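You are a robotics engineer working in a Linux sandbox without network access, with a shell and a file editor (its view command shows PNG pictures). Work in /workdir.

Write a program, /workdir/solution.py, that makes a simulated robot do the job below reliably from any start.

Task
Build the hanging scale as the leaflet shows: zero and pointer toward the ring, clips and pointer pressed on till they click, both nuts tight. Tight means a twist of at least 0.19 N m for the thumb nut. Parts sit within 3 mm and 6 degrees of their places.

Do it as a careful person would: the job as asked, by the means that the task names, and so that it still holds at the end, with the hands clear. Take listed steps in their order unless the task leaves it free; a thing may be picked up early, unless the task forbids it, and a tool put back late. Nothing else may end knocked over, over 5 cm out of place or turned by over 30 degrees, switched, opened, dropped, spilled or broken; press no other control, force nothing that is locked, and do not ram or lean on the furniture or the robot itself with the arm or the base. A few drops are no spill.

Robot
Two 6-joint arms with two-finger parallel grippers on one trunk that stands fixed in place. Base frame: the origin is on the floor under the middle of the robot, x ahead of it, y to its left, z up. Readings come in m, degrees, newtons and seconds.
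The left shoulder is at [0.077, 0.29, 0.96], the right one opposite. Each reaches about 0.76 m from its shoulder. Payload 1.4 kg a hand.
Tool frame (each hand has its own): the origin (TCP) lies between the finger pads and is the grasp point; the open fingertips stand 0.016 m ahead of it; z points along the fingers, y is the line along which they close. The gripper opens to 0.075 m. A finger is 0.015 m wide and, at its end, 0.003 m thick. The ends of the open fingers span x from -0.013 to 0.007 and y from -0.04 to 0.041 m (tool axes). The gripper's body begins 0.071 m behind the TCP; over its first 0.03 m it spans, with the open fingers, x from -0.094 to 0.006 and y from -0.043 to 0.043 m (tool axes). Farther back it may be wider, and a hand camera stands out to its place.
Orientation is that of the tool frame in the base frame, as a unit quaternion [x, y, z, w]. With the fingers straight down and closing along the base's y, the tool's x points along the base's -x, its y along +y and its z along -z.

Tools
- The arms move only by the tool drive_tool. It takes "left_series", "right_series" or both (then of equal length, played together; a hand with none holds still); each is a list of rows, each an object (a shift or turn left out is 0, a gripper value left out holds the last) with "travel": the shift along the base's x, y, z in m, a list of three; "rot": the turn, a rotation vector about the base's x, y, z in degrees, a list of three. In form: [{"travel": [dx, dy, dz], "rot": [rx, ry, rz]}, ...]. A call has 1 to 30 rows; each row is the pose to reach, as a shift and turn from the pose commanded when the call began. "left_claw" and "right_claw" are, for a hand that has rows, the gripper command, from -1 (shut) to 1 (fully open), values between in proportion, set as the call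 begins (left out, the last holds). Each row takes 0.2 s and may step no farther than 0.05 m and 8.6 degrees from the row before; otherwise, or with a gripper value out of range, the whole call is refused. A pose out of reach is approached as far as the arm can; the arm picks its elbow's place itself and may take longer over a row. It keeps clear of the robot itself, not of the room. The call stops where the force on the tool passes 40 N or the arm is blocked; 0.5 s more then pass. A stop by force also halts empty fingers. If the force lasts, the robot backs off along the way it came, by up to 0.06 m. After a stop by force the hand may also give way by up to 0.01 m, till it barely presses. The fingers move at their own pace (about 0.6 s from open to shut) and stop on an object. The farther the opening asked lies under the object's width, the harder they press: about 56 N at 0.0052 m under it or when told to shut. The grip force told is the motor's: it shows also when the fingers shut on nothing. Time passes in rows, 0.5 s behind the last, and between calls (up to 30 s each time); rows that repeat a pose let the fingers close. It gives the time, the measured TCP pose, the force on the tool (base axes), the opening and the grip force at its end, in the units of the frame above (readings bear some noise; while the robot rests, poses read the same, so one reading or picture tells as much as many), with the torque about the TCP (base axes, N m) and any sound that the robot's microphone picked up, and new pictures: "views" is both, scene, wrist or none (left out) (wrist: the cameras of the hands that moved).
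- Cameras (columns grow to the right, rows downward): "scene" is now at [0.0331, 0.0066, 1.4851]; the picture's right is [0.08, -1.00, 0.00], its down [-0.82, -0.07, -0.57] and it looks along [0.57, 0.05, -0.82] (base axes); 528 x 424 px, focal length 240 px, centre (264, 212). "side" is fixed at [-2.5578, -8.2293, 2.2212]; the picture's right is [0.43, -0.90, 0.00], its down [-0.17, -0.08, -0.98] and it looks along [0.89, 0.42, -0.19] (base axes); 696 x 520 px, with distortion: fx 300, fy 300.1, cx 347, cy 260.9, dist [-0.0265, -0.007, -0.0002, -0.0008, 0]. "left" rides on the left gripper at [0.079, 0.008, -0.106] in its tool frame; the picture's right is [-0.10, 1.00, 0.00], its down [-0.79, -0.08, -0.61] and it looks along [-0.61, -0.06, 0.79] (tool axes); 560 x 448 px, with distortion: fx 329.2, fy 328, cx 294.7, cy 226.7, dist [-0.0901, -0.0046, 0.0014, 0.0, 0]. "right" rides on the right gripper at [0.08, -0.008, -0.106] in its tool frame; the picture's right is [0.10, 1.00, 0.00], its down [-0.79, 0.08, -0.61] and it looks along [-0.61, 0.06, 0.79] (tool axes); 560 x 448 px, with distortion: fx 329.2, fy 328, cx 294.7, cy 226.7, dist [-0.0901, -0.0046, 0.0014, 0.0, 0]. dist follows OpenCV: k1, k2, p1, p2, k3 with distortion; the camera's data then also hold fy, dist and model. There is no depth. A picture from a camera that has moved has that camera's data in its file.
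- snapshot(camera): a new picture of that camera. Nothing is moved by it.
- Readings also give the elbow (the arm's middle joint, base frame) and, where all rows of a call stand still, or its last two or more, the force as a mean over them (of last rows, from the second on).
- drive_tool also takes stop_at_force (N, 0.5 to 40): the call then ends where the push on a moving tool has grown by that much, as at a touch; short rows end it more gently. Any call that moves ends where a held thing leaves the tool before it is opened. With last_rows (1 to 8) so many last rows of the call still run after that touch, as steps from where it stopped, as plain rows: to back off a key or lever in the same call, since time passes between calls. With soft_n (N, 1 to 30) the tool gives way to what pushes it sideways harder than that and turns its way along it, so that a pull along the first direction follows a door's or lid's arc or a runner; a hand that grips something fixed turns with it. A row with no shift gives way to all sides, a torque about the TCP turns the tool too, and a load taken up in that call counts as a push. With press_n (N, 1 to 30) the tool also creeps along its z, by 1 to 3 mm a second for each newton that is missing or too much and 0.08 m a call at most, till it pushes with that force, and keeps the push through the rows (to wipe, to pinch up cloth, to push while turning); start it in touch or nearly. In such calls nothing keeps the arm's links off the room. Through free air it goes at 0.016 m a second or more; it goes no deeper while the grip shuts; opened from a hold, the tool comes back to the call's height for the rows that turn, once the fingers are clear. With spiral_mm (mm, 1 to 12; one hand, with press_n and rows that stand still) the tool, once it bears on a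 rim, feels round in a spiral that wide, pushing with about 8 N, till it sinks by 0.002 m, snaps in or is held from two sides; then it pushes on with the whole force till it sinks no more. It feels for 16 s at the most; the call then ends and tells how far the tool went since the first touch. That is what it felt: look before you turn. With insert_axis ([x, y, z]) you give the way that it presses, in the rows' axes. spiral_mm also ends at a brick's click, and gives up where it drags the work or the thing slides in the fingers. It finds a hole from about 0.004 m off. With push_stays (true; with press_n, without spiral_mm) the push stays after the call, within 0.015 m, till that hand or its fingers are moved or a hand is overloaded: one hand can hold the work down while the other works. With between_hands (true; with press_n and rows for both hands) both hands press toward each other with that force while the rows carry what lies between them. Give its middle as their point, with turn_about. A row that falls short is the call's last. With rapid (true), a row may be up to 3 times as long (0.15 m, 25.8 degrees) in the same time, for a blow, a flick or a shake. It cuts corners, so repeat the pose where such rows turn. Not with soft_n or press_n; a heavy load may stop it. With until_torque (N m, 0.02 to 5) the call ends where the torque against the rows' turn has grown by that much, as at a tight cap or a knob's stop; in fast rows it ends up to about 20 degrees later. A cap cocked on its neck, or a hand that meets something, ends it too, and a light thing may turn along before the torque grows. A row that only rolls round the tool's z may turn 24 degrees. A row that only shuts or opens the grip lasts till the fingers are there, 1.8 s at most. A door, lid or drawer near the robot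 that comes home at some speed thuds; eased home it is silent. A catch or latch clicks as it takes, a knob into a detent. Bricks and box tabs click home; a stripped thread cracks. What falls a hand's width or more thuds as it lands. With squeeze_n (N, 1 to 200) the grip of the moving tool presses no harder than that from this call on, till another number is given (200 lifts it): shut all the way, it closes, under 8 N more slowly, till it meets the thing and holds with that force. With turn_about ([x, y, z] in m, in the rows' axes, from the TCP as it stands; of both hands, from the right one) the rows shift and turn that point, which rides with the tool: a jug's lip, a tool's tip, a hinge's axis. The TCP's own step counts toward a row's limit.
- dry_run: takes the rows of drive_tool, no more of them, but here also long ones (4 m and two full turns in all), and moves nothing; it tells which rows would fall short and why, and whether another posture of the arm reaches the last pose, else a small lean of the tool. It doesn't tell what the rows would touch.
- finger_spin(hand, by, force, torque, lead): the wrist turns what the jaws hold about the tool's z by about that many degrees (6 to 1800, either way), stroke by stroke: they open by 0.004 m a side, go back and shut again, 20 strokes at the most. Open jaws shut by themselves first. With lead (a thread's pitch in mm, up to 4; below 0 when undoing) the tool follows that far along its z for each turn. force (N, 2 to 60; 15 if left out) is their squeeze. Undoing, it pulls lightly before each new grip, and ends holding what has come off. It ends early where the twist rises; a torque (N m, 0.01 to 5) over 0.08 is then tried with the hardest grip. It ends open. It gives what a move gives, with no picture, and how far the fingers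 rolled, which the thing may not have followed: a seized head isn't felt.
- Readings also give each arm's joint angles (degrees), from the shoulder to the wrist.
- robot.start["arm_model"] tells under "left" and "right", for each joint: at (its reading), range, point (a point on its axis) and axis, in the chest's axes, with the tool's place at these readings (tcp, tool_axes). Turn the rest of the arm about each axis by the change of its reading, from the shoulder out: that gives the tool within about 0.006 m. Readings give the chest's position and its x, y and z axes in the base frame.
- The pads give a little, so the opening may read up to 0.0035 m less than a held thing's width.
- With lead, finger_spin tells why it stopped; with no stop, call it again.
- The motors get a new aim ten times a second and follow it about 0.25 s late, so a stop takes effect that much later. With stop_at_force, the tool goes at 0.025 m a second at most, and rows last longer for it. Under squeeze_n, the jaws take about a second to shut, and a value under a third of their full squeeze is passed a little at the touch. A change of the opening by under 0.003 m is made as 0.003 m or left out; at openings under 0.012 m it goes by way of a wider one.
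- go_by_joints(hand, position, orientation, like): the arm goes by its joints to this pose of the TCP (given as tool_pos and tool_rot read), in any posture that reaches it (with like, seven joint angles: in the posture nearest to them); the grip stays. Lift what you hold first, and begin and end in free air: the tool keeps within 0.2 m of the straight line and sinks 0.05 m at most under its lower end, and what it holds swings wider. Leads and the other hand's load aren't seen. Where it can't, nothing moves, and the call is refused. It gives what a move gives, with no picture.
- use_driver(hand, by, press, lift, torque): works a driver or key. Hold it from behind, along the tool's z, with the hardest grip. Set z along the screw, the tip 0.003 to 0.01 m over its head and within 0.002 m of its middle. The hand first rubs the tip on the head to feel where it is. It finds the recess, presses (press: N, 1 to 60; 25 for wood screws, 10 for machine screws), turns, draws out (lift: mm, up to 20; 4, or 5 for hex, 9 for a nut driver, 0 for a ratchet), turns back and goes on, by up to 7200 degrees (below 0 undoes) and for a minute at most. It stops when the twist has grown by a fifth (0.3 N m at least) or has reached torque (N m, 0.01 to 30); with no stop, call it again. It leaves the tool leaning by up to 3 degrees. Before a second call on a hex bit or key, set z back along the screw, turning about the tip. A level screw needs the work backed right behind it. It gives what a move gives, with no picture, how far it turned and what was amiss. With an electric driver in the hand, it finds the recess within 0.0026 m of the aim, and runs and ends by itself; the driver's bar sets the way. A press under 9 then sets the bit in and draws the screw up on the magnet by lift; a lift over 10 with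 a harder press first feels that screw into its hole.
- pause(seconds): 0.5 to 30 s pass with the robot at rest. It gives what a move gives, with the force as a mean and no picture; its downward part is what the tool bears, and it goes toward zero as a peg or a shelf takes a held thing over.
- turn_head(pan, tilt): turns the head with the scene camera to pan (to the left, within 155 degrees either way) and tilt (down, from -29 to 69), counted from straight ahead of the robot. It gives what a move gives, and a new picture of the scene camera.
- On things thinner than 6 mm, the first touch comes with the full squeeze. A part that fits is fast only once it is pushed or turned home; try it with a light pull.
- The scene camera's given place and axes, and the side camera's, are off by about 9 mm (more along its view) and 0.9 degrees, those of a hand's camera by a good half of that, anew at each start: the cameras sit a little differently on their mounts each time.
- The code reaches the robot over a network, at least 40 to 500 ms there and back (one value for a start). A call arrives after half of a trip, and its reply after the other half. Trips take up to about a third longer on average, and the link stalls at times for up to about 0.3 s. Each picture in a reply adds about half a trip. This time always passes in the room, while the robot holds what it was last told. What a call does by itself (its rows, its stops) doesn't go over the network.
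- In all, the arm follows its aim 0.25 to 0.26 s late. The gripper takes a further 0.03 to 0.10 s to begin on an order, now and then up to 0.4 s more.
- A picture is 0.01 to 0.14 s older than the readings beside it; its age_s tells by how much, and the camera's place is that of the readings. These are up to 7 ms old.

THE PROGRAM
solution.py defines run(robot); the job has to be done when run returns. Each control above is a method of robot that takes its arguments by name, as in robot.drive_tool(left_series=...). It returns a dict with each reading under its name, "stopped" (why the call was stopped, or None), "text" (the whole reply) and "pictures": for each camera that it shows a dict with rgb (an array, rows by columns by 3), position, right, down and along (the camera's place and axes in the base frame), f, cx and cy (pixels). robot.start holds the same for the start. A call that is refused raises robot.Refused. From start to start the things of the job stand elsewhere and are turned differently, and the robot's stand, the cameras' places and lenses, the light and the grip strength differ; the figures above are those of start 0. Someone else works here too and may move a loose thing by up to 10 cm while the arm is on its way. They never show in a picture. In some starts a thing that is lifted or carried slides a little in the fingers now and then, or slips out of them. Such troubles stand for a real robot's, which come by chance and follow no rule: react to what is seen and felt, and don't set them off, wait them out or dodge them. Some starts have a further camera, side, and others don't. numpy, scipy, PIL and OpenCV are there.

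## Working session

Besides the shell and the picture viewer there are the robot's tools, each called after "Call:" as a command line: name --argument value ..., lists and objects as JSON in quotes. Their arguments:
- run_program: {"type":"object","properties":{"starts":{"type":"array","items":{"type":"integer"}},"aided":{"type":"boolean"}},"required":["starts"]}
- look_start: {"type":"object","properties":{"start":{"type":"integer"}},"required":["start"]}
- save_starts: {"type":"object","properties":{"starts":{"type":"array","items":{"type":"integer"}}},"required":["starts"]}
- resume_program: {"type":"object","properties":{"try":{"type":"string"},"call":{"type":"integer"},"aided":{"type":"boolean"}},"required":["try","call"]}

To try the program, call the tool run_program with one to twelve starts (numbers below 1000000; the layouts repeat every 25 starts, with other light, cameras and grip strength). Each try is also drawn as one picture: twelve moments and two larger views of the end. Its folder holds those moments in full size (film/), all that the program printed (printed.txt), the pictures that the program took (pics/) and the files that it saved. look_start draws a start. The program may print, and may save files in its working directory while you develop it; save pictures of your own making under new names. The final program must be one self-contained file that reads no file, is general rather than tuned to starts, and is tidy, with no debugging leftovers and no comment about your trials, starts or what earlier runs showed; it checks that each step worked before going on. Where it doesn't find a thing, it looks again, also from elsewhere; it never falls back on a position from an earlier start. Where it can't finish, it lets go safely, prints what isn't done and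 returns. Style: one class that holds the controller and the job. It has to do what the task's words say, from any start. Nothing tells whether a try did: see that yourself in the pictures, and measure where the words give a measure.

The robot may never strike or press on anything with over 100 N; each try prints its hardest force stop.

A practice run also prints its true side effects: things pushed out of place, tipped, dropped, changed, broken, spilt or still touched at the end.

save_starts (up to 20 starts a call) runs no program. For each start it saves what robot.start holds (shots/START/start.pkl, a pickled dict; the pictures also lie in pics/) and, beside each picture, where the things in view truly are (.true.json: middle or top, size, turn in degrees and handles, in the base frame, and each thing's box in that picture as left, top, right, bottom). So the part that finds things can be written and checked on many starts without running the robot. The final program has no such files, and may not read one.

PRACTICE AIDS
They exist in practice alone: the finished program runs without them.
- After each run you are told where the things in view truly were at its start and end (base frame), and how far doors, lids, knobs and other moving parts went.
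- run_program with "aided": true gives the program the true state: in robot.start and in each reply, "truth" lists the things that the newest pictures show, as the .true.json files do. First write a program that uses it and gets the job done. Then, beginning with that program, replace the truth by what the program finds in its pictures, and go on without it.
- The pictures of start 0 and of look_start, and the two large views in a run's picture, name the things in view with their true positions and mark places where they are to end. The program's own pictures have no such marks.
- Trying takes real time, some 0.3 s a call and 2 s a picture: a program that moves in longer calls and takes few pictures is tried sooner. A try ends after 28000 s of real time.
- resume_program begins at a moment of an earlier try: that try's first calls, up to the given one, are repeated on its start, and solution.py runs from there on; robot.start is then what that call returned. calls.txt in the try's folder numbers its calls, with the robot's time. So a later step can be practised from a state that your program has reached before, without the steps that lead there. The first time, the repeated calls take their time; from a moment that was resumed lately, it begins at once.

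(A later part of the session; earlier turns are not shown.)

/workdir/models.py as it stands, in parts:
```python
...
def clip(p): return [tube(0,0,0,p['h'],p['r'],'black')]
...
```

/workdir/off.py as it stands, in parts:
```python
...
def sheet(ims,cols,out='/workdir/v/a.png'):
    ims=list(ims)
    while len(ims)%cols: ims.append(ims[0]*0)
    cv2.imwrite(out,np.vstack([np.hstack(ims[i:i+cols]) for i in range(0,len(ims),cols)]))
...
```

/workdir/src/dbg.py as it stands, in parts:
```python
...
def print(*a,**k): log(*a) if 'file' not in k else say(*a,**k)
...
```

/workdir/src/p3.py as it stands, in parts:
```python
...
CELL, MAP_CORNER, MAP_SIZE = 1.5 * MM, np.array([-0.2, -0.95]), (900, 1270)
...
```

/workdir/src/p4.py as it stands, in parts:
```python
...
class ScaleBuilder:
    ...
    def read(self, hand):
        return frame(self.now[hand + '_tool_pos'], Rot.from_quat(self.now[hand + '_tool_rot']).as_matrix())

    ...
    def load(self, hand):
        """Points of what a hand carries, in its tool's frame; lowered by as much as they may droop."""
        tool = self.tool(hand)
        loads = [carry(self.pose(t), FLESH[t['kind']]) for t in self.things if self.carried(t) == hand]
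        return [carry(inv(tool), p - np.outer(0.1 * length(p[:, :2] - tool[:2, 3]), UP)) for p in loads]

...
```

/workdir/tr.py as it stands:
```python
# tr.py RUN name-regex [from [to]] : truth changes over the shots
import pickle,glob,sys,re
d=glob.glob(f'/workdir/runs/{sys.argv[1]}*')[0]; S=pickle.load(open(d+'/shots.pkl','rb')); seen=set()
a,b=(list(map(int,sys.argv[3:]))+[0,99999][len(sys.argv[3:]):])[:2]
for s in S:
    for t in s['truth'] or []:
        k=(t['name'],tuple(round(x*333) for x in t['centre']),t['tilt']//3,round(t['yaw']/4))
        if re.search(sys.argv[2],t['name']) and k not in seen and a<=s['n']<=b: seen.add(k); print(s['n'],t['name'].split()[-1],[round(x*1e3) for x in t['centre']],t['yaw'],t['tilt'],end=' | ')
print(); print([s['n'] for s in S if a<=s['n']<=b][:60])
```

View /workdir/v/a.png

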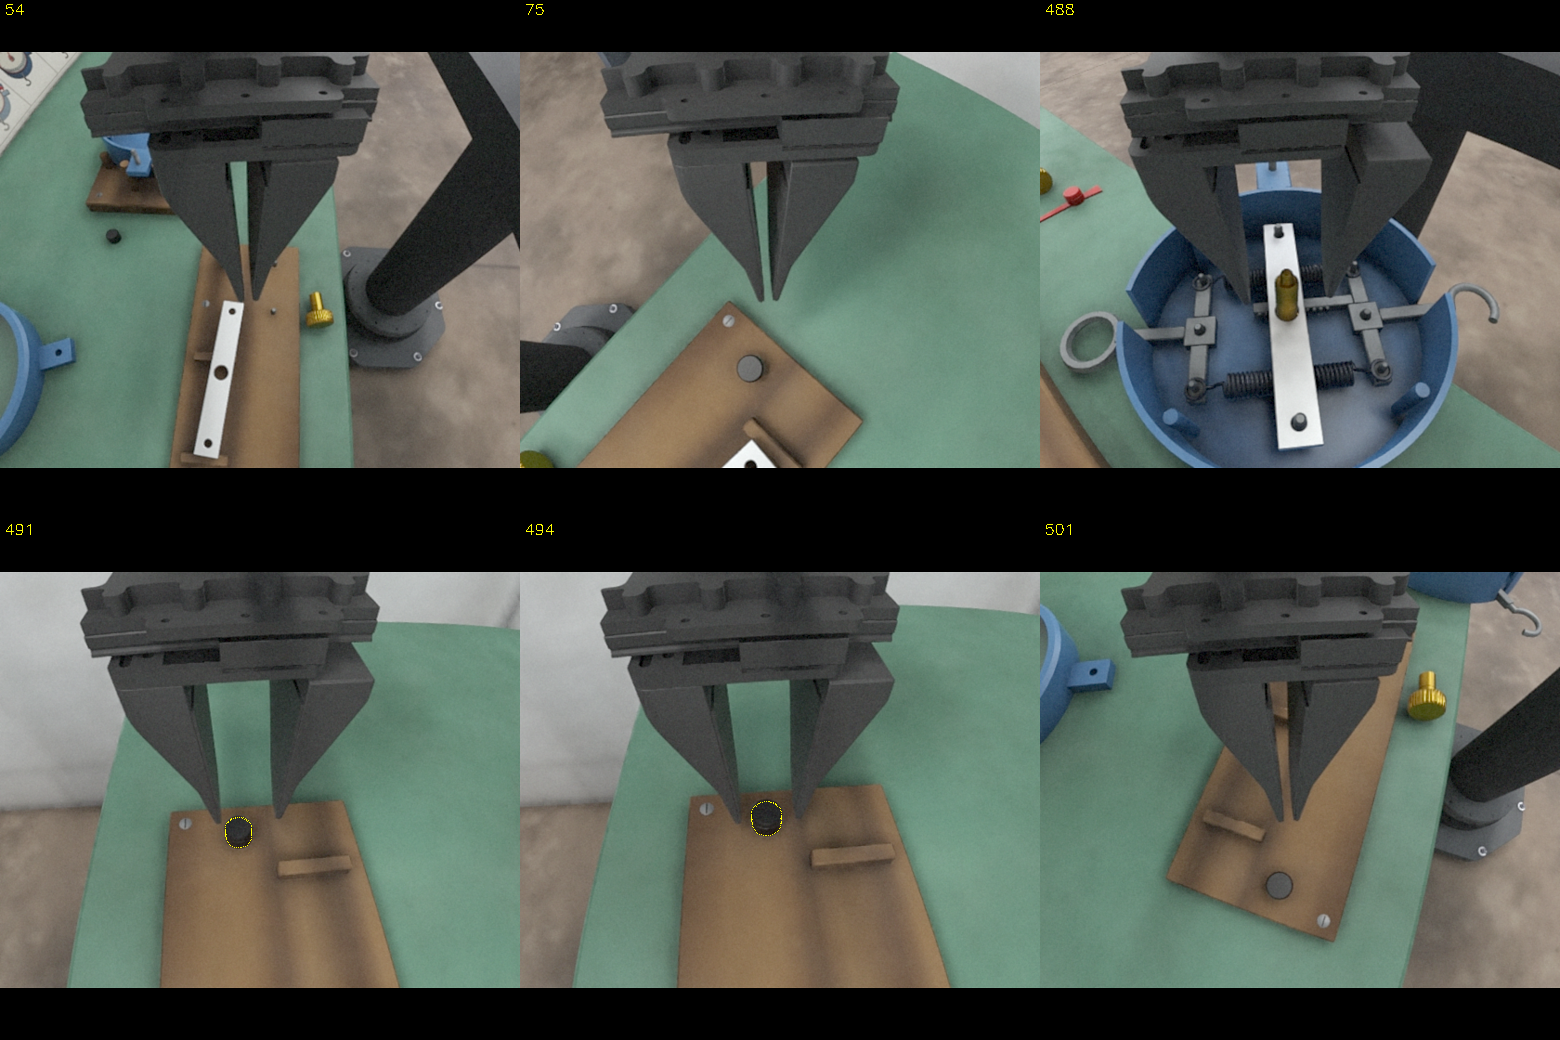

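```bash
cd /workdir; python lg.py 047_start113 "fit_part nut" | sed -e 's/F \[[^]]*\] w [0-9. ]*//g' -e 's/; the commanded pose is now the measured one//g' | grep -v "^> draw_back\|^> seek_case" | cut -c1-600 | head -40; python tr.py 047_start113 "nut" 700 1130 | cut -c1-1500
```

```text
== 047_start113

> fit_part nut 0 [call 869]
<route 8.6 left 19 tilt 53 from [514.1 162.7 753.4] h53.5 t90.0 to None cpu 0.7
<route 9.0 left 19 tilt 52 from [476.3 484.8 763.6] h84.4 t90.0 to None cpu 0.7
> take nut [call 869]; lower left -1.2 Fz 3.0; grip w 24.8;< take True
> gauge nut [call 878]; offset #888 [-1.9 8.5 8.1 13.6 1.9 -1.1] true [-0.3 1.8 2.5 -0 2 ]; call 892 {3} l [428.5 -66.6 841.1] ; offset #893 [-16.4 -2.5 -16.7 1 0.8 -0.1] true [-15.2 -7.6 -19.5 -0 12 ]
> insert nut [call 895]; offset #929 [1.4 -1.4 9.4 0.3 -0.1 3.2] true [0.6 -8.3 -4.8 -0 5 ]; call 933 {4} l [456.1 -46.3 836.9] ; offset #934 [0.8 -2.7 10.8 -0.5 -0.5 3.4] true [-0.4 -8.3 -4.8 -0 6 ]; offset #953 [0.2 0.2 8.8 -0.2 -0.3 -0.2] true [-0.3 -7.3 -4.8 -0 9 ]; call 954 {4} l [459.8 -42.2 836.9] ; offset #955 [-0.2 -1.4 10.8 -1.2 -1.3 0.3] true [-1.3 -6.3 -4.8 -0 10 ]; offset #962 [-0.1 -0.1 9.1 0.1 1 -0.3] true [-1.2 -8.1 -4.8 -0 10 ]; call 963 {4} l [460.7 -42.5 837 ] ; offset #964 [-0.6 -1.2 11 -0.5 0.6 0.1] true [-1.2 -8.1 -4.8 -0 10 ]; offset #983 [-2.5 0.7 9 -0.1 1.2 1 ] true [-
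Trying again: the nut has slipped.
> empty_hands [call 1023]; call 1024 {'stop_at_force': 25} l [449.7 -45.5 842.8] 
> put nut [call 1024]; lower left 0.5 Fz 15.7; grip w 42.2
> seek nut [call 1036]
add nut [427.4 62.2 752.6] h-41.2 t90.4 #1042
> fit_part nut 0 [call 1057]
<route 8.4 left 19 tilt 52 from [476.3 484.8 763.6] h84.4 t90.0 to None cpu 0.8
<route 8.6 left 31 tilt 38 from [438.3 74.6 753.4] h-41.2 t90.0 to [426.2 60.3 740.7] h0.0 t0.0 cpu 0.8
> take nut [call 1057]
> seek nut [call 1060]
add nut [461.1 486.9 763.3] h-98.4 t89.7 #1062;< take False
<route 8.4 left 19 tilt 52 from [477.4 484.5 763.6] h81.6 t90.0 to None cpu 0.7
> take nut [call 1062]
> seek nut [call 1064]
add nut [460.9 487 763.9] h-96.8 t90.2 #1066;< take False
<route 8.4 left 19 tilt 53 from [477.2 485 763.6] h83.2 t90.0 to None cpu 0.8
> take nut [call 1066]
> seek nut [call 1068]
add nut [460.9 486.1 763.4] h-95.9 t90.6 #1070;< take False
<route 8.4 left 19 tilt 53 from [477.3 484.4 763.6] h84.1 t90.0 to None cpu 0.7
> take nut [call 1070]
> seek nut [call 1072]
add nut [461.3 486.9 763.1] h-98.3 t91.1 #1074;< take False
<route 8.4 left 19 tilt 53 from [477.6 484.5 763.6] h81.7 t90.0 to None cpu 0.7
> take nut [call 1074]
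> seek nut [call 1076]
add nut [460.9 487 763.4] h-98.7 t90.5 #1078;< take False
<route 8.4 left 19 tilt 53 from [477.2 484.5 763.6] h81.3 t90.0 to None cpu 0.7
> take nut [call 1078]
> seek nut [call 1080]
add nut [461.1 486.6 763.4] h-98.0 t91.0 #1082;< take False
<route 8.4 left 19 tilt 53 from [477.5 484.3 763.6] h82.0 t90.0 to None cpu 0.8
705 nut [464, 485, 761] -7.0 90 | 705 nut [501, 173, 753] -36.0 90 | 878 nut [501, 173, 781] 17.0 90 | 880 nut [435, -82, 840] -150.0 3 | 882 nut [438, -78, 833] -150.0 2 | 886 nut [440, -77, 836] -150.0 1 | 888 nut [440, -76, 835] -150.0 2 | 893 nut [427, -64, 813] -149.0 12 | 897 nut [425, -55, 820] -149.0 13 | 901 nut [430, -51, 813] -149.0 5 | 903 nut [437, -52, 816] -149.0 5 | 907 nut [444, -52, 815] -149.0 5 | 909 nut [450, -49, 814] -149.0 5 | 913 nut [457, -45, 813] -157.0 5 | 917 nut [462, -44, 813] -157.0 5 | 929 nut [462, -44, 813] -158.0 5 | 934 nut [462, -43, 813] -158.0 6 | 953 nut [463, -42, 813] -161.0 9 | 955 nut [464, -41, 813] -161.0 10 | 975 nut [465, -41, 813] -160.0 12 | 979 nut [466, -40, 813] -160.0 17 | 983 nut [466, -41, 813] -159.0 18 | 988 nut [467, -41, 813] -158.0 20 | 1012 nut [461, -44, 814] -160.0 20 | 1019 nut [465, -44, 813] -156.0 30 | 1027 nut [432, 66, 770] 65.0 28 | 1036 nut [431, 61, 751] 114.0 71 | 
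[705, 707, 710, 718, 720, 722, 730, 732, 735, 743, 745, 748, 756, 758, 761, 768, 771, 775, 779, 784, 788, 791, 795, 799, 803, 807, 811, 815, 819, 822, 826, 830, 834, 837, 840, 844, 848, 852, 856, 859, 866, 869, 871, 873, 878, 880, 882, 884, 886, 888, 893, 897, 901, 903, 907, 909, 913, 917, 921, 925]
```

```bash
cd /workdir && python lg.py 047_start114 "fit_part cover" | sed -e 's/F \[[^]]*\] w [0-9. ]*//g' -e 's/; the commanded pose is now the measured one//g' | grep -v "^> draw_back\|^> seek_case" | cut -c1-500 | head -30; python tr.py 047_start114 "cover" | cut -c1-700
```

```text
== 047_start114

> fit_part cover 0 [call 747]
<route inf left 0 tilt 8 from [784.5 418.2 741.6] h76.8 t0.4 to None cpu 0.0
> draw_near cover [call 747]; bear 755 [-3.1 2.6 -7 ] moved [1.2 1.4 -1.2 0.3 -0.8 0.1] F [4.7 1.7 0.6] heard: snap
> seek cover [call 756]
add cover [731 423.3 753.3] h57.7 t0.6 #758
<route 16.1 left 20 tilt 46 from [731 423.5 741.9] h57.7 t0.6 to [486.2 636.2 740.8] h60.0 t0.0 cpu 0.2
<route 12.3 left 20 tilt 46 from [731 423.5 741.9] h57.7 t0.6 to [486.2 60.3 740.8] h-60.0 t0.0 cpu 0.2
> take cover [call 758]; lower left -1.0 Fz 2.0; grip w 23.8;< take True
> put cover [call 770]; lower left -0.1 Fz 1.1; grip w 41.7
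> seek cover [call 778]
Traceback (most recent call last):; File "solution.py", line 2186, in _persist; File "solution.py", line 2054, in persist; File "solution.py", line 2026, in do_step; File "solution.py", line 2005, in fit_part; File "solution.py", line 1728, in fetch; File "solution.py", line 1668, in put; File "solution.py", line 1509, in seek; File "solution.py", line 1197, in find
RuntimeError: no cover found

Stopped, as no cover found Not fitted: cover, nut, nut
> empty_hands [call 883]
FINAL hook bar [-0.5 -0.4 -0.5 0 0 ] | hanger [-0.6 0.7 0 -1 0 ] | spring [-0.1 2 0.5 -1 0 ] | spring [0.7 0.1 0.5 -1 0 ] | pinion n/a | bridge [0 0 0 0 0] | clip n/a | clip n/a | dial [0.3 1 -0.5 1 0 ] | pointer [-0.1 1.8 -1 0 0 ] | cover [-829.7 206.8 -54 -4

2 cover [779, 417, 755] 77.0 0 | 758 cover [728, 422, 755] 58.0 0 | 770 cover [725, 421, 781] 58.0 1 | 772 cover [485, 631, 772] 60.0 2 | 778 cover [470, 650, 747] 61.0 19 | 
[2, 4, 6, 8, 10, 12, 14, 16, 18, 20, 23, 25, 27, 29, 31, 33, 35, 38, 41, 44, 46, 48, 50, 52, 55, 57, 59, 62, 64, 66, 68, 71, 73, 80, 82, 88, 90, 93, 99, 101, 107, 110, 112, 114, 116, 118, 127, 130, 132, 139, 141, 149, 152, 154, 156, 159, 161, 164, 167, 170]
```

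```bash
cd /workdir && python lg.py 047_start113 "fit_part nut" "insert nut" -a -v | sed -e 's/F \[[^]]*\] w [0-9. ]*//g' | cut -c1-130 | head -40; python ov.py 047_start113 4 390 878:nut:80 880:nut:80 882:nut:80 886:nut:80 888:nut:80 893:nut:80 1060:nut:120 1064:nut:120
```

```text
== 047_start113

> fit_part nut 0 [call 869]
<route 8.6 left 19 tilt 53 from [514.1 162.7 753.4] h53.5 t90.0 to None cpu 0.7
<route 9.0 left 19 tilt 52 from [476.3 484.8 763.6] h84.4 t90.0 to None cpu 0.7
> take nut [call 869]
 see #871 l nut 0.61 50 [-3.5 2.4 -0.2 -0 -0.1 -1.9]
 see #873 l nut 0.55 41 [-0.5 1.5 -0.3 -0.1 -0.1 -0 ]
 lower left -1.2 Fz 3.0
 grip w 24.8
 see #878 l nut 0.51 23 [0.7 0.2 -1.3 -0 -0 -0.3]*;< take True
> gauge nut [call 878]
 see #880 l nut 0.4 21 [-0.2 -0.5 -0.2 0 -0 -0 ]*
 see #880 l case 0.94 52 [1.7 6.3 0.4 1.1 0.2 0.2]*
 offset #880 [4.6 -4.2 19.9 -1.3 -1.3 -0.2] true [4.2 -4.5 7.5 -0 3 ]
 see #882 l nut 0.4 21 [-0.7 -0.7 -0.1 0 -0 -0 ]*
 see #882 l case 0.98 45 [0.3 0.8 -0.1 0.3 -0 0 ]*
 offset #882 [1.3 -1.5 13 -0 -0.1 -0.1] true [1.2 -0.6 0.5 -0 2 ]
 see #884 l nut 1.0 50 [0.1 0.1 -7.6 -2.1 -0.6 0 ]*
 see #884 l case 0.95 40 [0.1 -0.1 0.8 0 0 -0 ]*
 offset #884 [0.5 -0.1 12.3 -0.1 -2.5 -0 ] true [0.4 0.6 0.5 -0 2 ]
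 see #886 l nut 1.0 48 [0.1 -0.3 -7.3 -1.2 -0.6 0 ]*
 see #886 l case 0.96 26 [-0.6 -0.1 -0.4 0.1 0.1 -0 ]*
 offset #886 [0.8 1.2 14.7 0.3 -1.6 -0 ] true [0.7 1.6 3.5 -0 1 ]
 see #888 l nut 0.72 54 [6.3 3.3 -6.7 5.3 -12.6 -1.1]*
 see #888 l case 1.0 21 [-1.7 -0.9 -0.3 0.1 0.1 -0.2]*
 offset #888 [-1.9 8.5 8.1 13.6 1.9 -1.1] true [-0.3 1.8 2.5 -0 2 ]
 call 892 {3} l [428.5 -66.6 841.1] 
 see #893 l nut 0.71 52 [-0.3 0.1 -1.3 -0 0 0 ]*
 see #893 l case 0.81 35 [1.5 0.8 -0 -0 -0 0.1]*
 offset #893 [-16.4 -2.5 -16.7 1 0.8 -0.1] true [-15.2 -7.6 -19.5 -0 12 ]
> insert nut [call 895]
```

View /workdir/v/a.png

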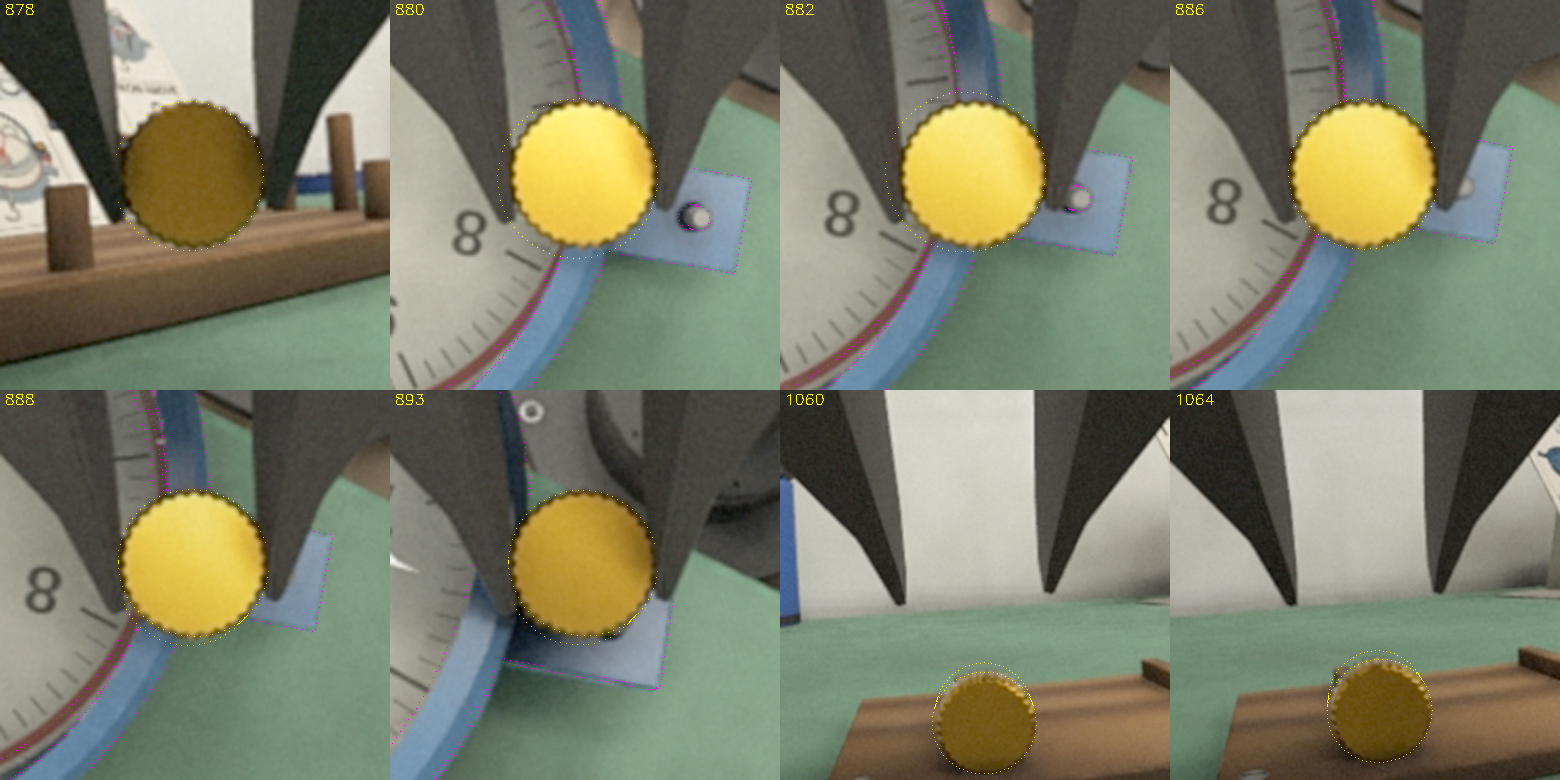

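```bash
cd /workdir; python ov.py 047_start114 3 520 772 778 781:- 2>&1 | tail -1; python - <<'EOF'
import pickle,glob,numpy as np,cv2
exec(open('/workdir/off.py').read())
ims=[]
for r in sorted(glob.glob('/workdir/runs/047*')):
    f=sorted(glob.glob(r+'/ck_*.pkl'),key=lambda f:int(f.split('_')[-1][:-4]))[-1]; st=pickle.load(open(f,'rb'))['state']
    g,w,p=[st['counts'][k] for k in('bench','wood','paper')]
    im=np.dstack([np.clip(p*60,0,255),np.clip(g*40,0,255),np.clip(w*60,0,255)]).astype(np.uint8)
    c=cv2.findContours(np.uint8(st['top']),0,1)[0]; cv2.drawContours(im,c,-1,(255,255,255),1)
    ims.append(cv2.resize(im[::-1,::-1],None,fx=1.5,fy=1.5)); e=st['edge'].reshape(-1,2); print(r[-3:],e.min(0)*1e3,e.max(0)*1e3)
print(CELL,MAP_CORNER,MAP_SIZE)
sheet(ims,3,'/workdir/v/b.png')
EOF
```

```text
IndexError: list index out of range
107 [ 372.2 -695.8] [1110.2  696.2]
108 [ 324.2 -647.8] [1074.2  756.2]
109 [ 330.2 -713.8] [1116.2  714.2]
110 [ 330.2 -623.8] [1116.2  804.2]
111 [ 330.2 -749.8] [1098.2  678.2]
112 [ 318.2 -653.8] [1074.2  750.2]
113 [ 384.2 -599.8] [1134.2  798.2]
114 [ 426.2 -701.8] [1146.2  702.2]
0.0015 [-0.2 -0.9] (900, 1270)
```

View /workdir/v/b.png

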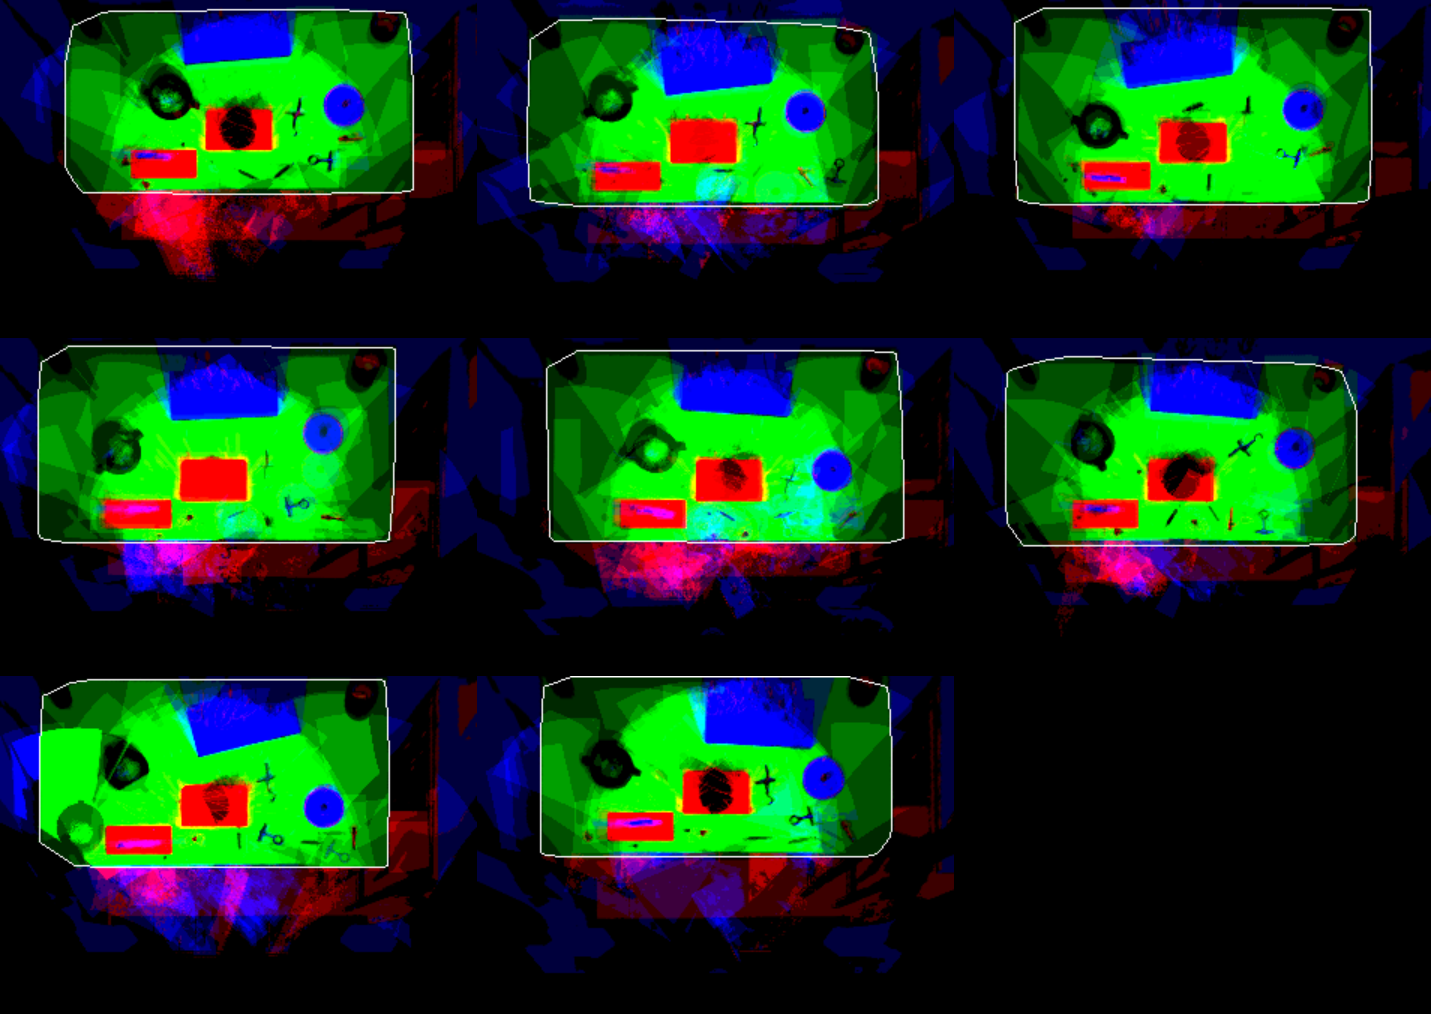

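```bash
cd /workdir && python tr.py 047_start114 "cover" 765 800 | tail -1; python ov.py 047_start114 3 520 772 778 780:- 2>&1 | tail -1; ls runs/047_start114 | head -30; python - <<'EOF'
import json,glob
d=json.load(open(glob.glob('/workdir/shots/14/pics/*scene.true.json')[0]))
d=d['things'] if isinstance(d,dict) else d
print([(t['name'],t.get('centre'),t.get('size')) for t in d if t['name'] not in ('x',)][:30])
EOF
```

```text
[770, 772, 778, 780, 783, 786, 788, 791, 794, 797, 800]
calls.txt
ck_164.pkl
ck_303.pkl
ck_354.pkl
ck_394.pkl
ck_425.pkl
ck_477.pkl
ck_526.pkl
ck_570.pkl
ck_627.pkl
ck_68.pkl
ck_687.pkl
ck_747.pkl
film
film.png
log.txt
pics
printed.txt
shots.pkl
solution.py
[('ring hanger', [0.579, -0.335, 0.748], [0.082, 0.099, 0.018]), ('hook bar', [0.711, -0.197, 0.748], [0.082, 0.161, 0.017]), ('coil spring', [0.492, -0.328, 0.746], [0.013, 0.111, 0.013]), ('coil spring', [0.501, -0.163, 0.746], [0.013, 0.111, 0.013]), ('brass pinion', [0.57, 0.195, 0.778], [0.015, 0.015, 0.06]), ('bearing bridge', [0.551, 0.291, 0.759], [0.136, 0.02, 0.006]), ('scale dial', [0.738, -0.424, 0.745], [0.161, 0.161, 0.011]), ('glazed cover', [0.779, 0.417, 0.755], [0.238, 0.172, 0.03]), ('scale pointer', [0.526, -0.524, 0.746], [0.016, 0.092, 0.012]), ('push clip', [0.469, 0.32, 0.746], [0.016, 0.016, 0.012]), ('thumb nut', [0.507, 0.51, 0.753], [0.026, 0.026, 0.033]), ('push clip', [0.53, 0.113, 0.746], [0.016, 0.016, 0.012]), ('thumb nut', [0.522, 0.045, 0.753], [0.026, 0.026, 0.033])]
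```

View /workdir/v/a.png

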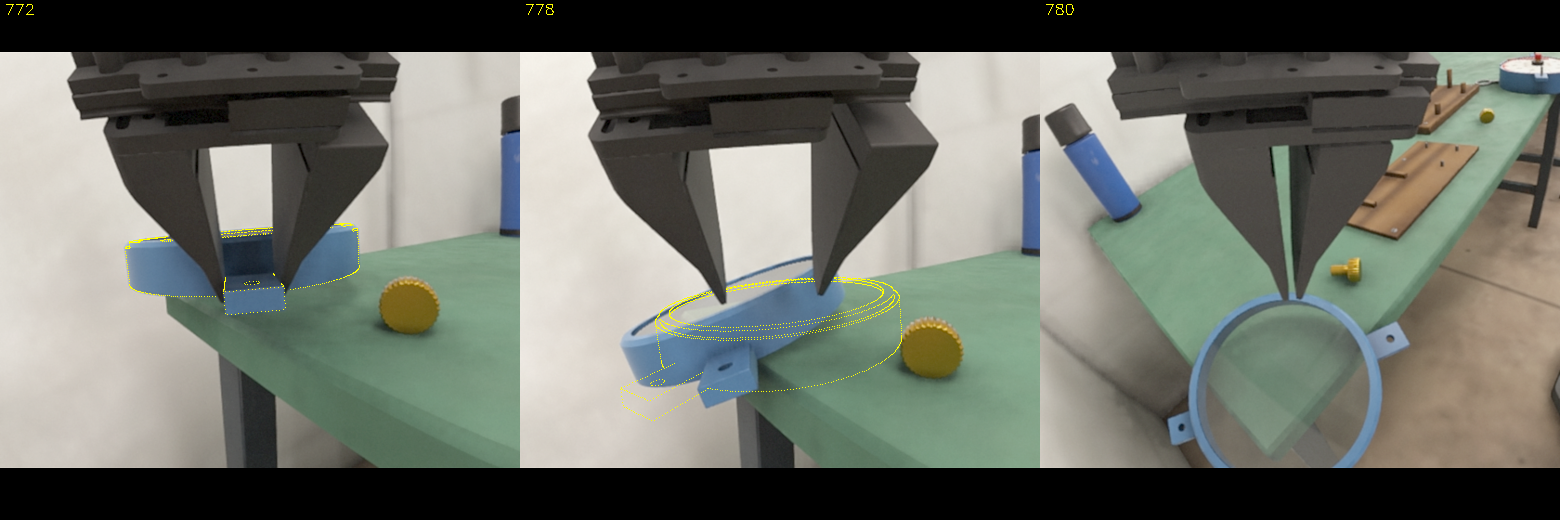

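```bash
cd /workdir; F='s/F \[[^]]*\] w [0-9. ]*//g; s/; the commanded pose is now the measured one//g'; python lg.py 047_start108 "fit_part dial" "CHECKPOINT" -a | sed -e "$F" | grep -v "^> draw_back\|^> seek_case" | cut -c1-1100 | head -14;  python lg.py 047_start108 "fit_part nut 0" "> tighten" | sed -e "$F" | grep -v "^> draw_back\|^> seek_case" | cut -c1-1000 | head -20;  python lg.py 047_start108 "fit_part nut 1" "> tighten" | sed -e "$F" | grep -v "^> draw_back\|^> seek_case" | cut -c1-1500 | head -20
```

```text
== 047_start108

> fit_part dial 0 [call 449]
<route 7.5 right 67 tilt 37 from [705.6 -356.6 741.6] h143.4 t0.6 to [438.2 -227.7 740.7] h120.0 t0.0 cpu 0.6
> take dial [call 449]; lower left -1.5 Fz 2.9; grip w 25.2;< take True
> put dial [call 461]; lower left -3.2 Fz 4.4; grip w 43.2
<route 0.4 right 37 tilt 8 from [440.4 -229.7 741.4] h122.7 t0.5 to None cpu 0.0
> take dial [call 469]; lower left -1.8 Fz 8.1; grip w 25.5;< take True
> insert dial [call 479]
Trying again: the case has moved.
> empty_hands [call 481]; call 482 {'stop_at_force': 25} r [377.7 13.4 861.7] 
> put dial [call 482]; lower left -3.4 Fz 3.6; grip w 43.2
> fit_part dial 0 [call 493]
<route 0.4 right 63 tilt 7 from [377.9 -228.1 741.4] h120.0 t0.5 to None cpu 0.0
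== 047_start108

> fit_part nut 0 [call 601]
<route 11.0 left 32 tilt 30 from [401.3 424 761.1] h60.8 t90.0 to [426.2 156.2 740.7] h30.0 t0.0 cpu 0.9
<route 14.5 left 35 tilt 8 from [418.9 203.8 757.3] h163.6 t90.0 to [380.5 532 753.4] h-120.0 t90.0 cpu 0.9
> take nut [call 601]; lower left -0.4 Fz 1.4; grip w 24.9;< take True
> put nut [call 611]; note 612 left hand out of reach, approached as far as the arm can: row 2 (row 2: joint 4 at its end (1 is at the shoulder); short by 0.009 m and 0.0 degrees); lower left -1.9 Fz 6.4; grip w 42.6
<route 0.0 left 24 tilt 0 from [426 158.2 740.7] h30.0 t0.0 to None cpu 0.0
> take nut [call 621]; lower left -1.0 Fz 0.6; grip w 24.6;< take True
> gauge nut [call 631]; offset #639 [0.5 0.3 13.8 0.9 -0.3 0.8] true [1.5 0.7 12.5 0 1 ]; call 640 {3} l [435.6 71 851.3] ; offset #641 [0.4 0.4 0.7 0.7 -0.2 0.7] true [2.2 0 -0.5 0 1 ]
> insert nut [call 643]; offset #658 [0.1 0.1 8.6 0.1 -0.1 0.1] true [2.1 2.1 7.2 0 1 ]; call 659 {4} l [455.3 88.6 841.8] ; offset #660 [0.9 0.5 5.7 0.1 0.3 0 ] true [2.1 2.1 4.2 0 1 ]; offset #663 [0.3 -0.2 7.2 -0.2 -0.2 0 ] true [1.3 1.4 5.2 0 1 ]; call 664 {4} l [455.4 90.5 841.8] ; offset #665 [0.4 -0.5 5.8 -0.2 0.2 0 ] true [1.3 1.4 5.2 0 1 ]; offset #672 [-0.2 -0.5 8.7 -0.1 0 -0.2] true [0.6 0.7 6.2 0 1 ]; call 673 {4} l [455.2 89.5 841.8] ; offset #674 [0.2 -0.3 5.7 -0 0.3 -0.3] true [0.6 0.7 4.2 0 1 ]; offset #685 [-0.1 -0.3 8.3 0.1 -0.1 -0.4] true [1 0.8 6.2 0 1 ]; call 686 {4} l [457 89.7 841.8] ; offset #687 [-0.5 1.2 5.7 0 0.1 -0.4] true [0.6 2.1 4.2 0 1 ]; offset #690 [-0.5 1.9 8.3 0.1 -0.1 -0 ] true [1.7 2.1 6.2 0 1 ]
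Trying again: the nut has slipped.
> empty_hands [call 694]; call 695 {'stop_at_force': 25} l [453.2 90 874.1] 
> put nut [call 695]; lower left -1.5 Fz 5.9; grip w 42.6
> fit_part nut 0 [call 705]
<route 0.8 left 21 tilt 22 from [368 180.6 740.7] h90.0 t0.0 to None cpu 0.0
<route 14.5 left 35 tilt 8 from [418.9 203.8 757.3] h163.6 t90.0 to [380.5 532 753.4] h-120.0 t90.0 cpu 0.8
> take nut [call 705]; lower left -0.6 Fz 1.4; grip w 24.6;< take True
> gauge nut [call 717]; offset #723 [0.8 -0.4 13.7 -0 -0.6 0.1] true [0.1 -0.7 12.5 -0 1 ]; call 724 {3} l [436.6 70.7 850.9] ; offset #725 [-1.1 1.9 0.4 0.3 0 -0 ] true [-2 1.4 0.5 -0 1 ]
> insert nut [call 727]; offset #744 [0.7 0.4 9 0.2 -0.1 -0.1] true [-1.5 -1.4 7.2 -0 1 ]; call 745 {4} l [452.2 88.9 836.5] ; offset #746 [-0 1.1 0.8 0.1 0.5 -0.6] true [0.6 -0.7 0.2 -0 0 ];< insert None; grip w 42.6
== 047_start108

> fit_part nut 1 [call 862]
<route 14.3 left 13 tilt 8 from [418.9 203.8 757.3] h-16.4 t90.0 to [454.7 180.3 753.4] h90.0 t90.0 cpu 0.8
> take nut [call 862]
> seek nut [call 865]
add nut [444.7 158.7 753.7] h48.8 t89.9 #867;< take False
<route 13.1 left 39 tilt 23 from [432.3 169.6 753.4] h48.8 t90.0 to [352 -147.5 753.4] h60.0 t90.0 cpu 0.8
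> take nut [call 867]; lower left 0.1 Fz 2.7; grip w 24.3;< take True
> put nut [call 878]; lower left 3.0 Fz 11.7; grip w 42.3
<route 8.1 right 31 tilt 37 from [356.1 -151.5 753.4] h59.3 t90.0 to [366.2 -155.7 740.7] h180.0 t0.0 cpu 0.8
> take nut [call 886]; lower left 0.0 Fz 2.2; grip w 24.3;< take True
> put nut [call 898]; lower left -2.8 Fz 4.1; grip w 42.3
<route 0.0 right 24 tilt 0 from [366.2 -158.7 740.7] h180.0 t0.0 to None cpu 0.0
> take nut [call 906]; lower left 0.2 Fz 2.4; grip w 24.3;< take True
> gauge nut [call 915]; offset #920 [0.2 -1.1 12.9 0.4 0.1 0.1] true [-1 3.2 11.5 0 1 ]; call 921 {3} r [326.2 -26.8 854.6] ; offset #922 [-0.6 -1.1 0.1 -0 0.3 0.3] true [-1.6 2.4 0.5 0 1 ]
> insert nut [call 923]; offset #939 [-0.1 0.3 8.8 0 0.3 -0.6] true [-0.6 3.8 8.2 0 1 ]; call 940 {4} r [304.9 -43.8 844.1] ; offset #941 [-0.4 0.6 4.2 -0.1 0.5 -0.5] true [-0.6 3.8 4.2 0 1 ]; offset #948 [0 -0.1 9.3 0 0.4 -0.6] true [-0.6 3.8 9.2 0 1 ]; call 949 {4} r [304.5 -43.5 844.1] ; offset #950 [-0.4 0.3 4.1 -0.2 0.4 -0.5] true [-0.6 3.8 4.2 0 1 ]; offset #958 [-0 -0.2 8.1 0 0 0.1] true [-0.6 3.8 8.2 0 1 ]; call 959 {4} r [305.2 -43.2 844.1] ; offset #960 [-0.5 -0.1 4.2 -0 0.1 0.3] true [-1.2 3 4.2 0 1 ]; offset #968 [-0.2 -0.2 8.4 0.2 -0.1 -0.2] true [-1.3 3.1 8.2 0 1 ]; call 969 {4} r [305.6 -41.8 844.2] ; offset #970 [-1.8 -0.5 4.4 0 -0 -0.1] true [-2.6 2.8 4.2 0 1 ]; offset #977 [-0 -0.5 9 0.1 0.1 -0.1] true [-0.6 3.7 9.2 0 1 ]; call 978 {4} r [304.4 -45.4 844.3] ; offset #979 [1.4 0.4 4.4 -0.1 0.1 -0.3] true [0.8 4 4.2 0 1 ]; offset #988 [-0.4 -0.3 8.1 0.2 0.1 -0.4] true [-0.8 3.8 7.2 0 1 ]; call 989 {4} r [303.5 -41.8 844.4] ; offset #990 [-0.7 -1.3 4.6 0.2 0.2 -0.4] true [-1 1.6 4.2 0 1 ]; offset #1010 [0.7 -0.3 8.3 0.3 0.4 0.2] true [0.3 3.3 8.2 0 1 ]; call 1012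 {4} r [305.3 -43.5 844.3] ; offset #1013 [-1 1.1 4.3 0.1 0.5 0.2] true [-1.5 4.4 4.2 0 1 ]; offset #1018 [-0.1 0.1 10 0.2 -0.1 0.2] true [-0.6 3.8 10.2 0 0 ]; call 1019 {4} r [303.5 -43.1 844.3] ; offset #1020 [0.7 -0.4 4.2 0 -0.3 0.3] true [0.2 3.2 4.2 0 0 ]
Trying again: the nut does not go on.
> empty_hands [call 1022]; call 1023 {'stop_at_force': 25} r [304.4 -43.5 879.2] 
> put nut [call 1023]; lower left -1.7 Fz 13.0; grip w 42.3
```

```bash
cd /workdir && F='s/F \[[^]]*\] w [0-9. ]*//g; s/; the commanded pose is now the measured one//g'; python lg.py 047_start110 "fit_part nut 0" "> tighten" | sed -e "$F" | grep -v "^> draw_back\|^> seek_case" | cut -c1-1200 | head -14; python lg.py 047_start111 "> cap cover" "CHECKPOINT" | sed -e "$F" | grep -v "^> draw_back\|^> seek_case" | cut -c1-1500 | head -14
```

```text
== 047_start110

> fit_part nut 0 [call 662]
<route 10.9 left 32 tilt 30 from [334.1 326.1 752.7] h61.0 t90.0 to [462.2 228.3 740 ] h120.0 t0.0 cpu 0.8
<route 13.0 left 36 tilt 0 from [406.9 201.8 752.7] h69.5 t90.0 to [570.2 460.7 752.7] h0.0 t90.0 cpu 0.8
> take nut [call 662]; lower left -1.0 Fz 1.8; grip w 24.7;< take True
> put nut [call 672]; lower left -1.5 Fz 4.7; grip w 42.7
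<route 0.0 left 24 tilt 0 from [460.5 225.7 740 ] h120.0 t0.0 to None cpu 0.0
> take nut [call 682]; lower left 0.6 Fz 1.3; grip w 24.7;< take True
> gauge nut [call 693]; offset #702 [0.1 -0.3 12.4 -0.8 -0.4 0.6] true [2.6 -2 9.5 0 1 ]; call 703 {3} l [431.3 59.2 852.4] ; offset #704 [0.4 0 0.6 -0.5 -0.3 0.5] true [2.1 -1.1 -0.5 0 1 ]
> insert nut [call 706]; offset #714 [0.6 0.3 9 0 0.2 -0.4] true [2.6 -0.8 7.2 0 0 ]; call 715 {4} l [443.4 80.4 842.7] ; offset #716 [1.1 0.2 5.3 -0.1 0.4 -0.5] true [2.6 -0.8 4.2 0 0 ]; offset #720 [0 0.6 7.7 0.1 -0.2 0.3] true [2.1 0 6.2 0 0 ]; call 721 {4} l [444 81.1 842.7] ; offset #722 [0.4 0.7 5.4 0.2 -0.1 0.1] true [2.1 0 4.2 0 0 ]; offset #725 [-0.5 0.2 7.3 0.1 -0 0.6] true [1.7 -1.3 5.2 0 0 ]; call 726 {4} l [442.7 81.7 843 ] ; offset #727 [0.2 -0.9 5.7 0 0.3 0.3] true [1.7 -1.3 4.2 0 0 ]; offset #746 [0.1 -0.1 8.7 -0.5 -0 -0.1] true [1.6 -0.5 7.2 0 1 ]; call 747 {4} l [444.9 81.3 842.7] ; offset #748 [0.2 0.6 5.5 -0.6 0.2 -0.5] true [1.2 -0.5 4.2 0 0 ]; offset #768 [1.1 -0.1 8.1 -0.6 0.2 0.1] true [3.6 -1.2 6.2 0 0 ]; call 771 {4} l [442.3 82.5 842.6] ; offset #772 [0.3 -1.7 5.7 -0.6 0.4 0.2] true [2.2 -2.2 5.2 0 0 ]; offset #792 [1.4 0.2 8.3 -0.5 0.1 0.4] true [4 -0.8 6.2 0 1 ]; call 796 {4} l [443.3 82.5 842.8] ; offset #797 [0.2 -0.8 5.9 -0.4 0.3 0.1] true [2.2 -2.2 5.2 0 0 ]; offset #813 [0.9 -0.3 8.5 -0.1 0.1 0.2] true [2.5 -1.2 6.2 0 1 ]; call 815 {4} l [442.3 80.1 842.7] ; offset #816 [2.2 -0.8 6 -0.2 0.2 0 ] true [3.9 -1.2 5.2 0 0 ]; offset #833 [1 0.3 8.9 0.3 -
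Trying again: the nut does not go on.
> empty_hands [call 837]; call 838 {'stop_at_force': 25} l [443.5 81.2 866.8] 
> put nut [call 838]; lower left -1.1 Fz 7.7; grip w 42.7
== 047_start111

> cap cover [call 855]; offset #866 [1.5 1.6 32.7 0.1 4.3 -0.1] true [-1.2 1.9 32 -1 2 ]; call 870 {4} l [309.2 -32.9 823.6] ; offset #871 [0.2 0.3 22.9 -0.2 3.9 -0.2] true [-2.2 0.2 22 -1 1 ]; offset #883 [1.3 0.1 31.8 -0.3 3.9 -0.1] true [-0.5 -0.9 31 -1 1 ]; call 887 {4} l [310.7 -33.7 823.8] ; offset #888 [-0.6 1.4 22.4 0.2 4 -0.7] true [-2.2 0.2 22 -1 1 ]; offset #899 [2.6 0.2 33.5 -0 4.3 0.2] true [0.3 -1.4 33 1 1 ]; call 902 {4} l [310.1 -36.4 823.4] ; offset #903 [2.4 2.3 22.1 0 4.1 -0.2] true [0 0 22 -0 1]; offset #915 [1.7 -1.8 30.4 -0.1 4.1 -0.4] true [-1.2 -3.9 30 -0 1 ]; call 919 {4} l [310.5 -34 823.8] ; offset #920 [0.8 0.3 21.6 -0.1 4.1 -0 ] true [-2.4 -2.1 21 1 1 ]; offset #931 [0.9 1.7 33.4 -0.1 4.2 -0.1] true [-2.7 -0.7 33 1 1 ]; call 933 {4} l [312.1 -35.8 823.9] ; offset #934 [0.4 1.8 21.2 -0.3 4.1 0.1] true [-2.7 -0.7 21 1 1 ]; offset #945 [3.1 1.3 31.7 -0.1 4.1 -0 ] true [-0.5 -0.9 31 -0 1 ]; call 948 {4} l [311.1 -34.1 823.7] ; offset #949 [0.9 1.4 20.8 -0.1 4 0.1] true [-1.9 -1.2 20 1 2 ]
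Trying again: the cover does not go on.
> empty_hands [call 951]; call 952 {'stop_at_force': 25} l [311.2 -34.5 872.8] 
> put cover [call 952]; lower left -1.8 Fz 2.1; grip w 41.8
> fit_part cover 0 [call 963]
<route 1.5 left 35 tilt 7 from [424.4 589.9 743.2] h-59.6 t1.1 to None cpu 0.0
> take cover [call 963]; lower left -0.6 Fz 5.1; grip w 23.8;< take True
> cap cover [call 974]; offset #983 [-0.1 -0.4 33.9 0.1 4.4 -0 ] true [-1 -1.7 34 0 3 ]; call 987 {4} l [313.6 -34 824.7] ; offset #988 [0.2 1.8 25.3 -0.1 4 0.1] true [-0.9 0.5 25 0 3 ]; offset #999 [3.3 1.4 33.3 0.6 4.1 0.4] true [2.2 -0.2 33 0 3 ]; call 1003 {4} l [311.9 -32.9 812.5] ; offset #1004 [1.4 0.3 12.4 0 3.5 -0.5] true [0.9 -0.5 12 0 3 ]; lower left -1.1 Fz 1.1; offset #1009 [1.3 0.8 -0.1 -0.1 0.7 -0.2] true [0 0 0 0 0]; grip w 41.6
RELEASE cover #1012 est [0 0 0] true [0 0 0 0 0]
CHECKPOINT cap ('cover', 0) 1012 t=1369
```

```bash
cd /workdir && python ov.py 047_start108 4 390 658:nut:70 673:-:70 744:nut:70 746:nut:70 939:nut:70 941:-:70 979:nut:70 990:nut:70 2>&1 | tail -1; python lg.py 047_start108 "Trying again: the nut does not" "> tighten" | sed -e 's/F \[[^]]*\] w [0-9. ]*//g' | grep "insert\|gauge" | cut -c1-700; python tr.py 047_start108 "nut" 1020 1300 | cut -c1-500
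```

```text
IndexError: list index out of range
> gauge nut [call 1056]; offset #1061 [-0.3 0.2 15.5 0.1 -0.3 -0.4] true [-0.8 1.4 14.5 0 2 ]; call 1062 {3} r [326.6 -41.2 851.7] ; offset #1063 [-0.6 -0.1 0.3 -0.4 -0.1 -0 ] true [-1.5 0.7 -0.5 0 2 ]
> insert nut [call 1065]; offset #1078 [0 0.1 8.5 -0.1 -0.3 0.1] true [-1.4 1.8 7.2 0 2 ]; call 1079 {4} r [308.8 -58.9 841.6] ; offset #1080 [-1.2 0 4.7 -0.6 -0 -0.3] true [-2.1 1.1 4.2 0 2 ]; offset #1084 [0.4 -0 8.4 0.1 0 0.1] true [-0.6 1.1 7.2 0 1 ]; call 1085 {4} r [306.8 -59.9 837.9] ; offset #1086 [1.4 -0.6 0.9 0.1 0.2 0.2] true [0.1 0.4 0.2 0 0 ];< insert None; grip w 42.0
1020 nut [307, -46, 822] 67.0 0 | 1020 nut [477, 81, 813] -69.0 0 | 1025 nut [371, -160, 774] 45.0 1 | 1025 nut [477, 81, 812] -69.0 0 | 1031 nut [369, -160, 756] 45.0 0 | 1046 nut [458, 90, 812] -61.0 0 | 1056 nut [370, -159, 784] 45.0 1 | 1058 nut [327, -43, 850] 44.0 3 | 1061 nut [326, -40, 847] 44.0 2 | 1063 nut [326, -39, 832] 44.0 2 | 1067 nut [305, -56, 836] 44.0 2 | 1070 nut [308, -57, 834] 44.0 1 | 1072 nut [308, -58, 827] 45.0 2 | 1080 nut [308, -57, 822] 44.0 2 | 1080 nut [458, 90, 81
[1020, 1025, 1031, 1034, 1036, 1046, 1049, 1051, 1056, 1058, 1061, 1063, 1067, 1070, 1072, 1076, 1078, 1080, 1084, 1086, 1089, 1092, 1097, 1109, 1120, 1131, 1142, 1153, 1164, 1175, 1185, 1195, 1201, 1206, 1211, 1217, 1222, 1228, 1231]
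```

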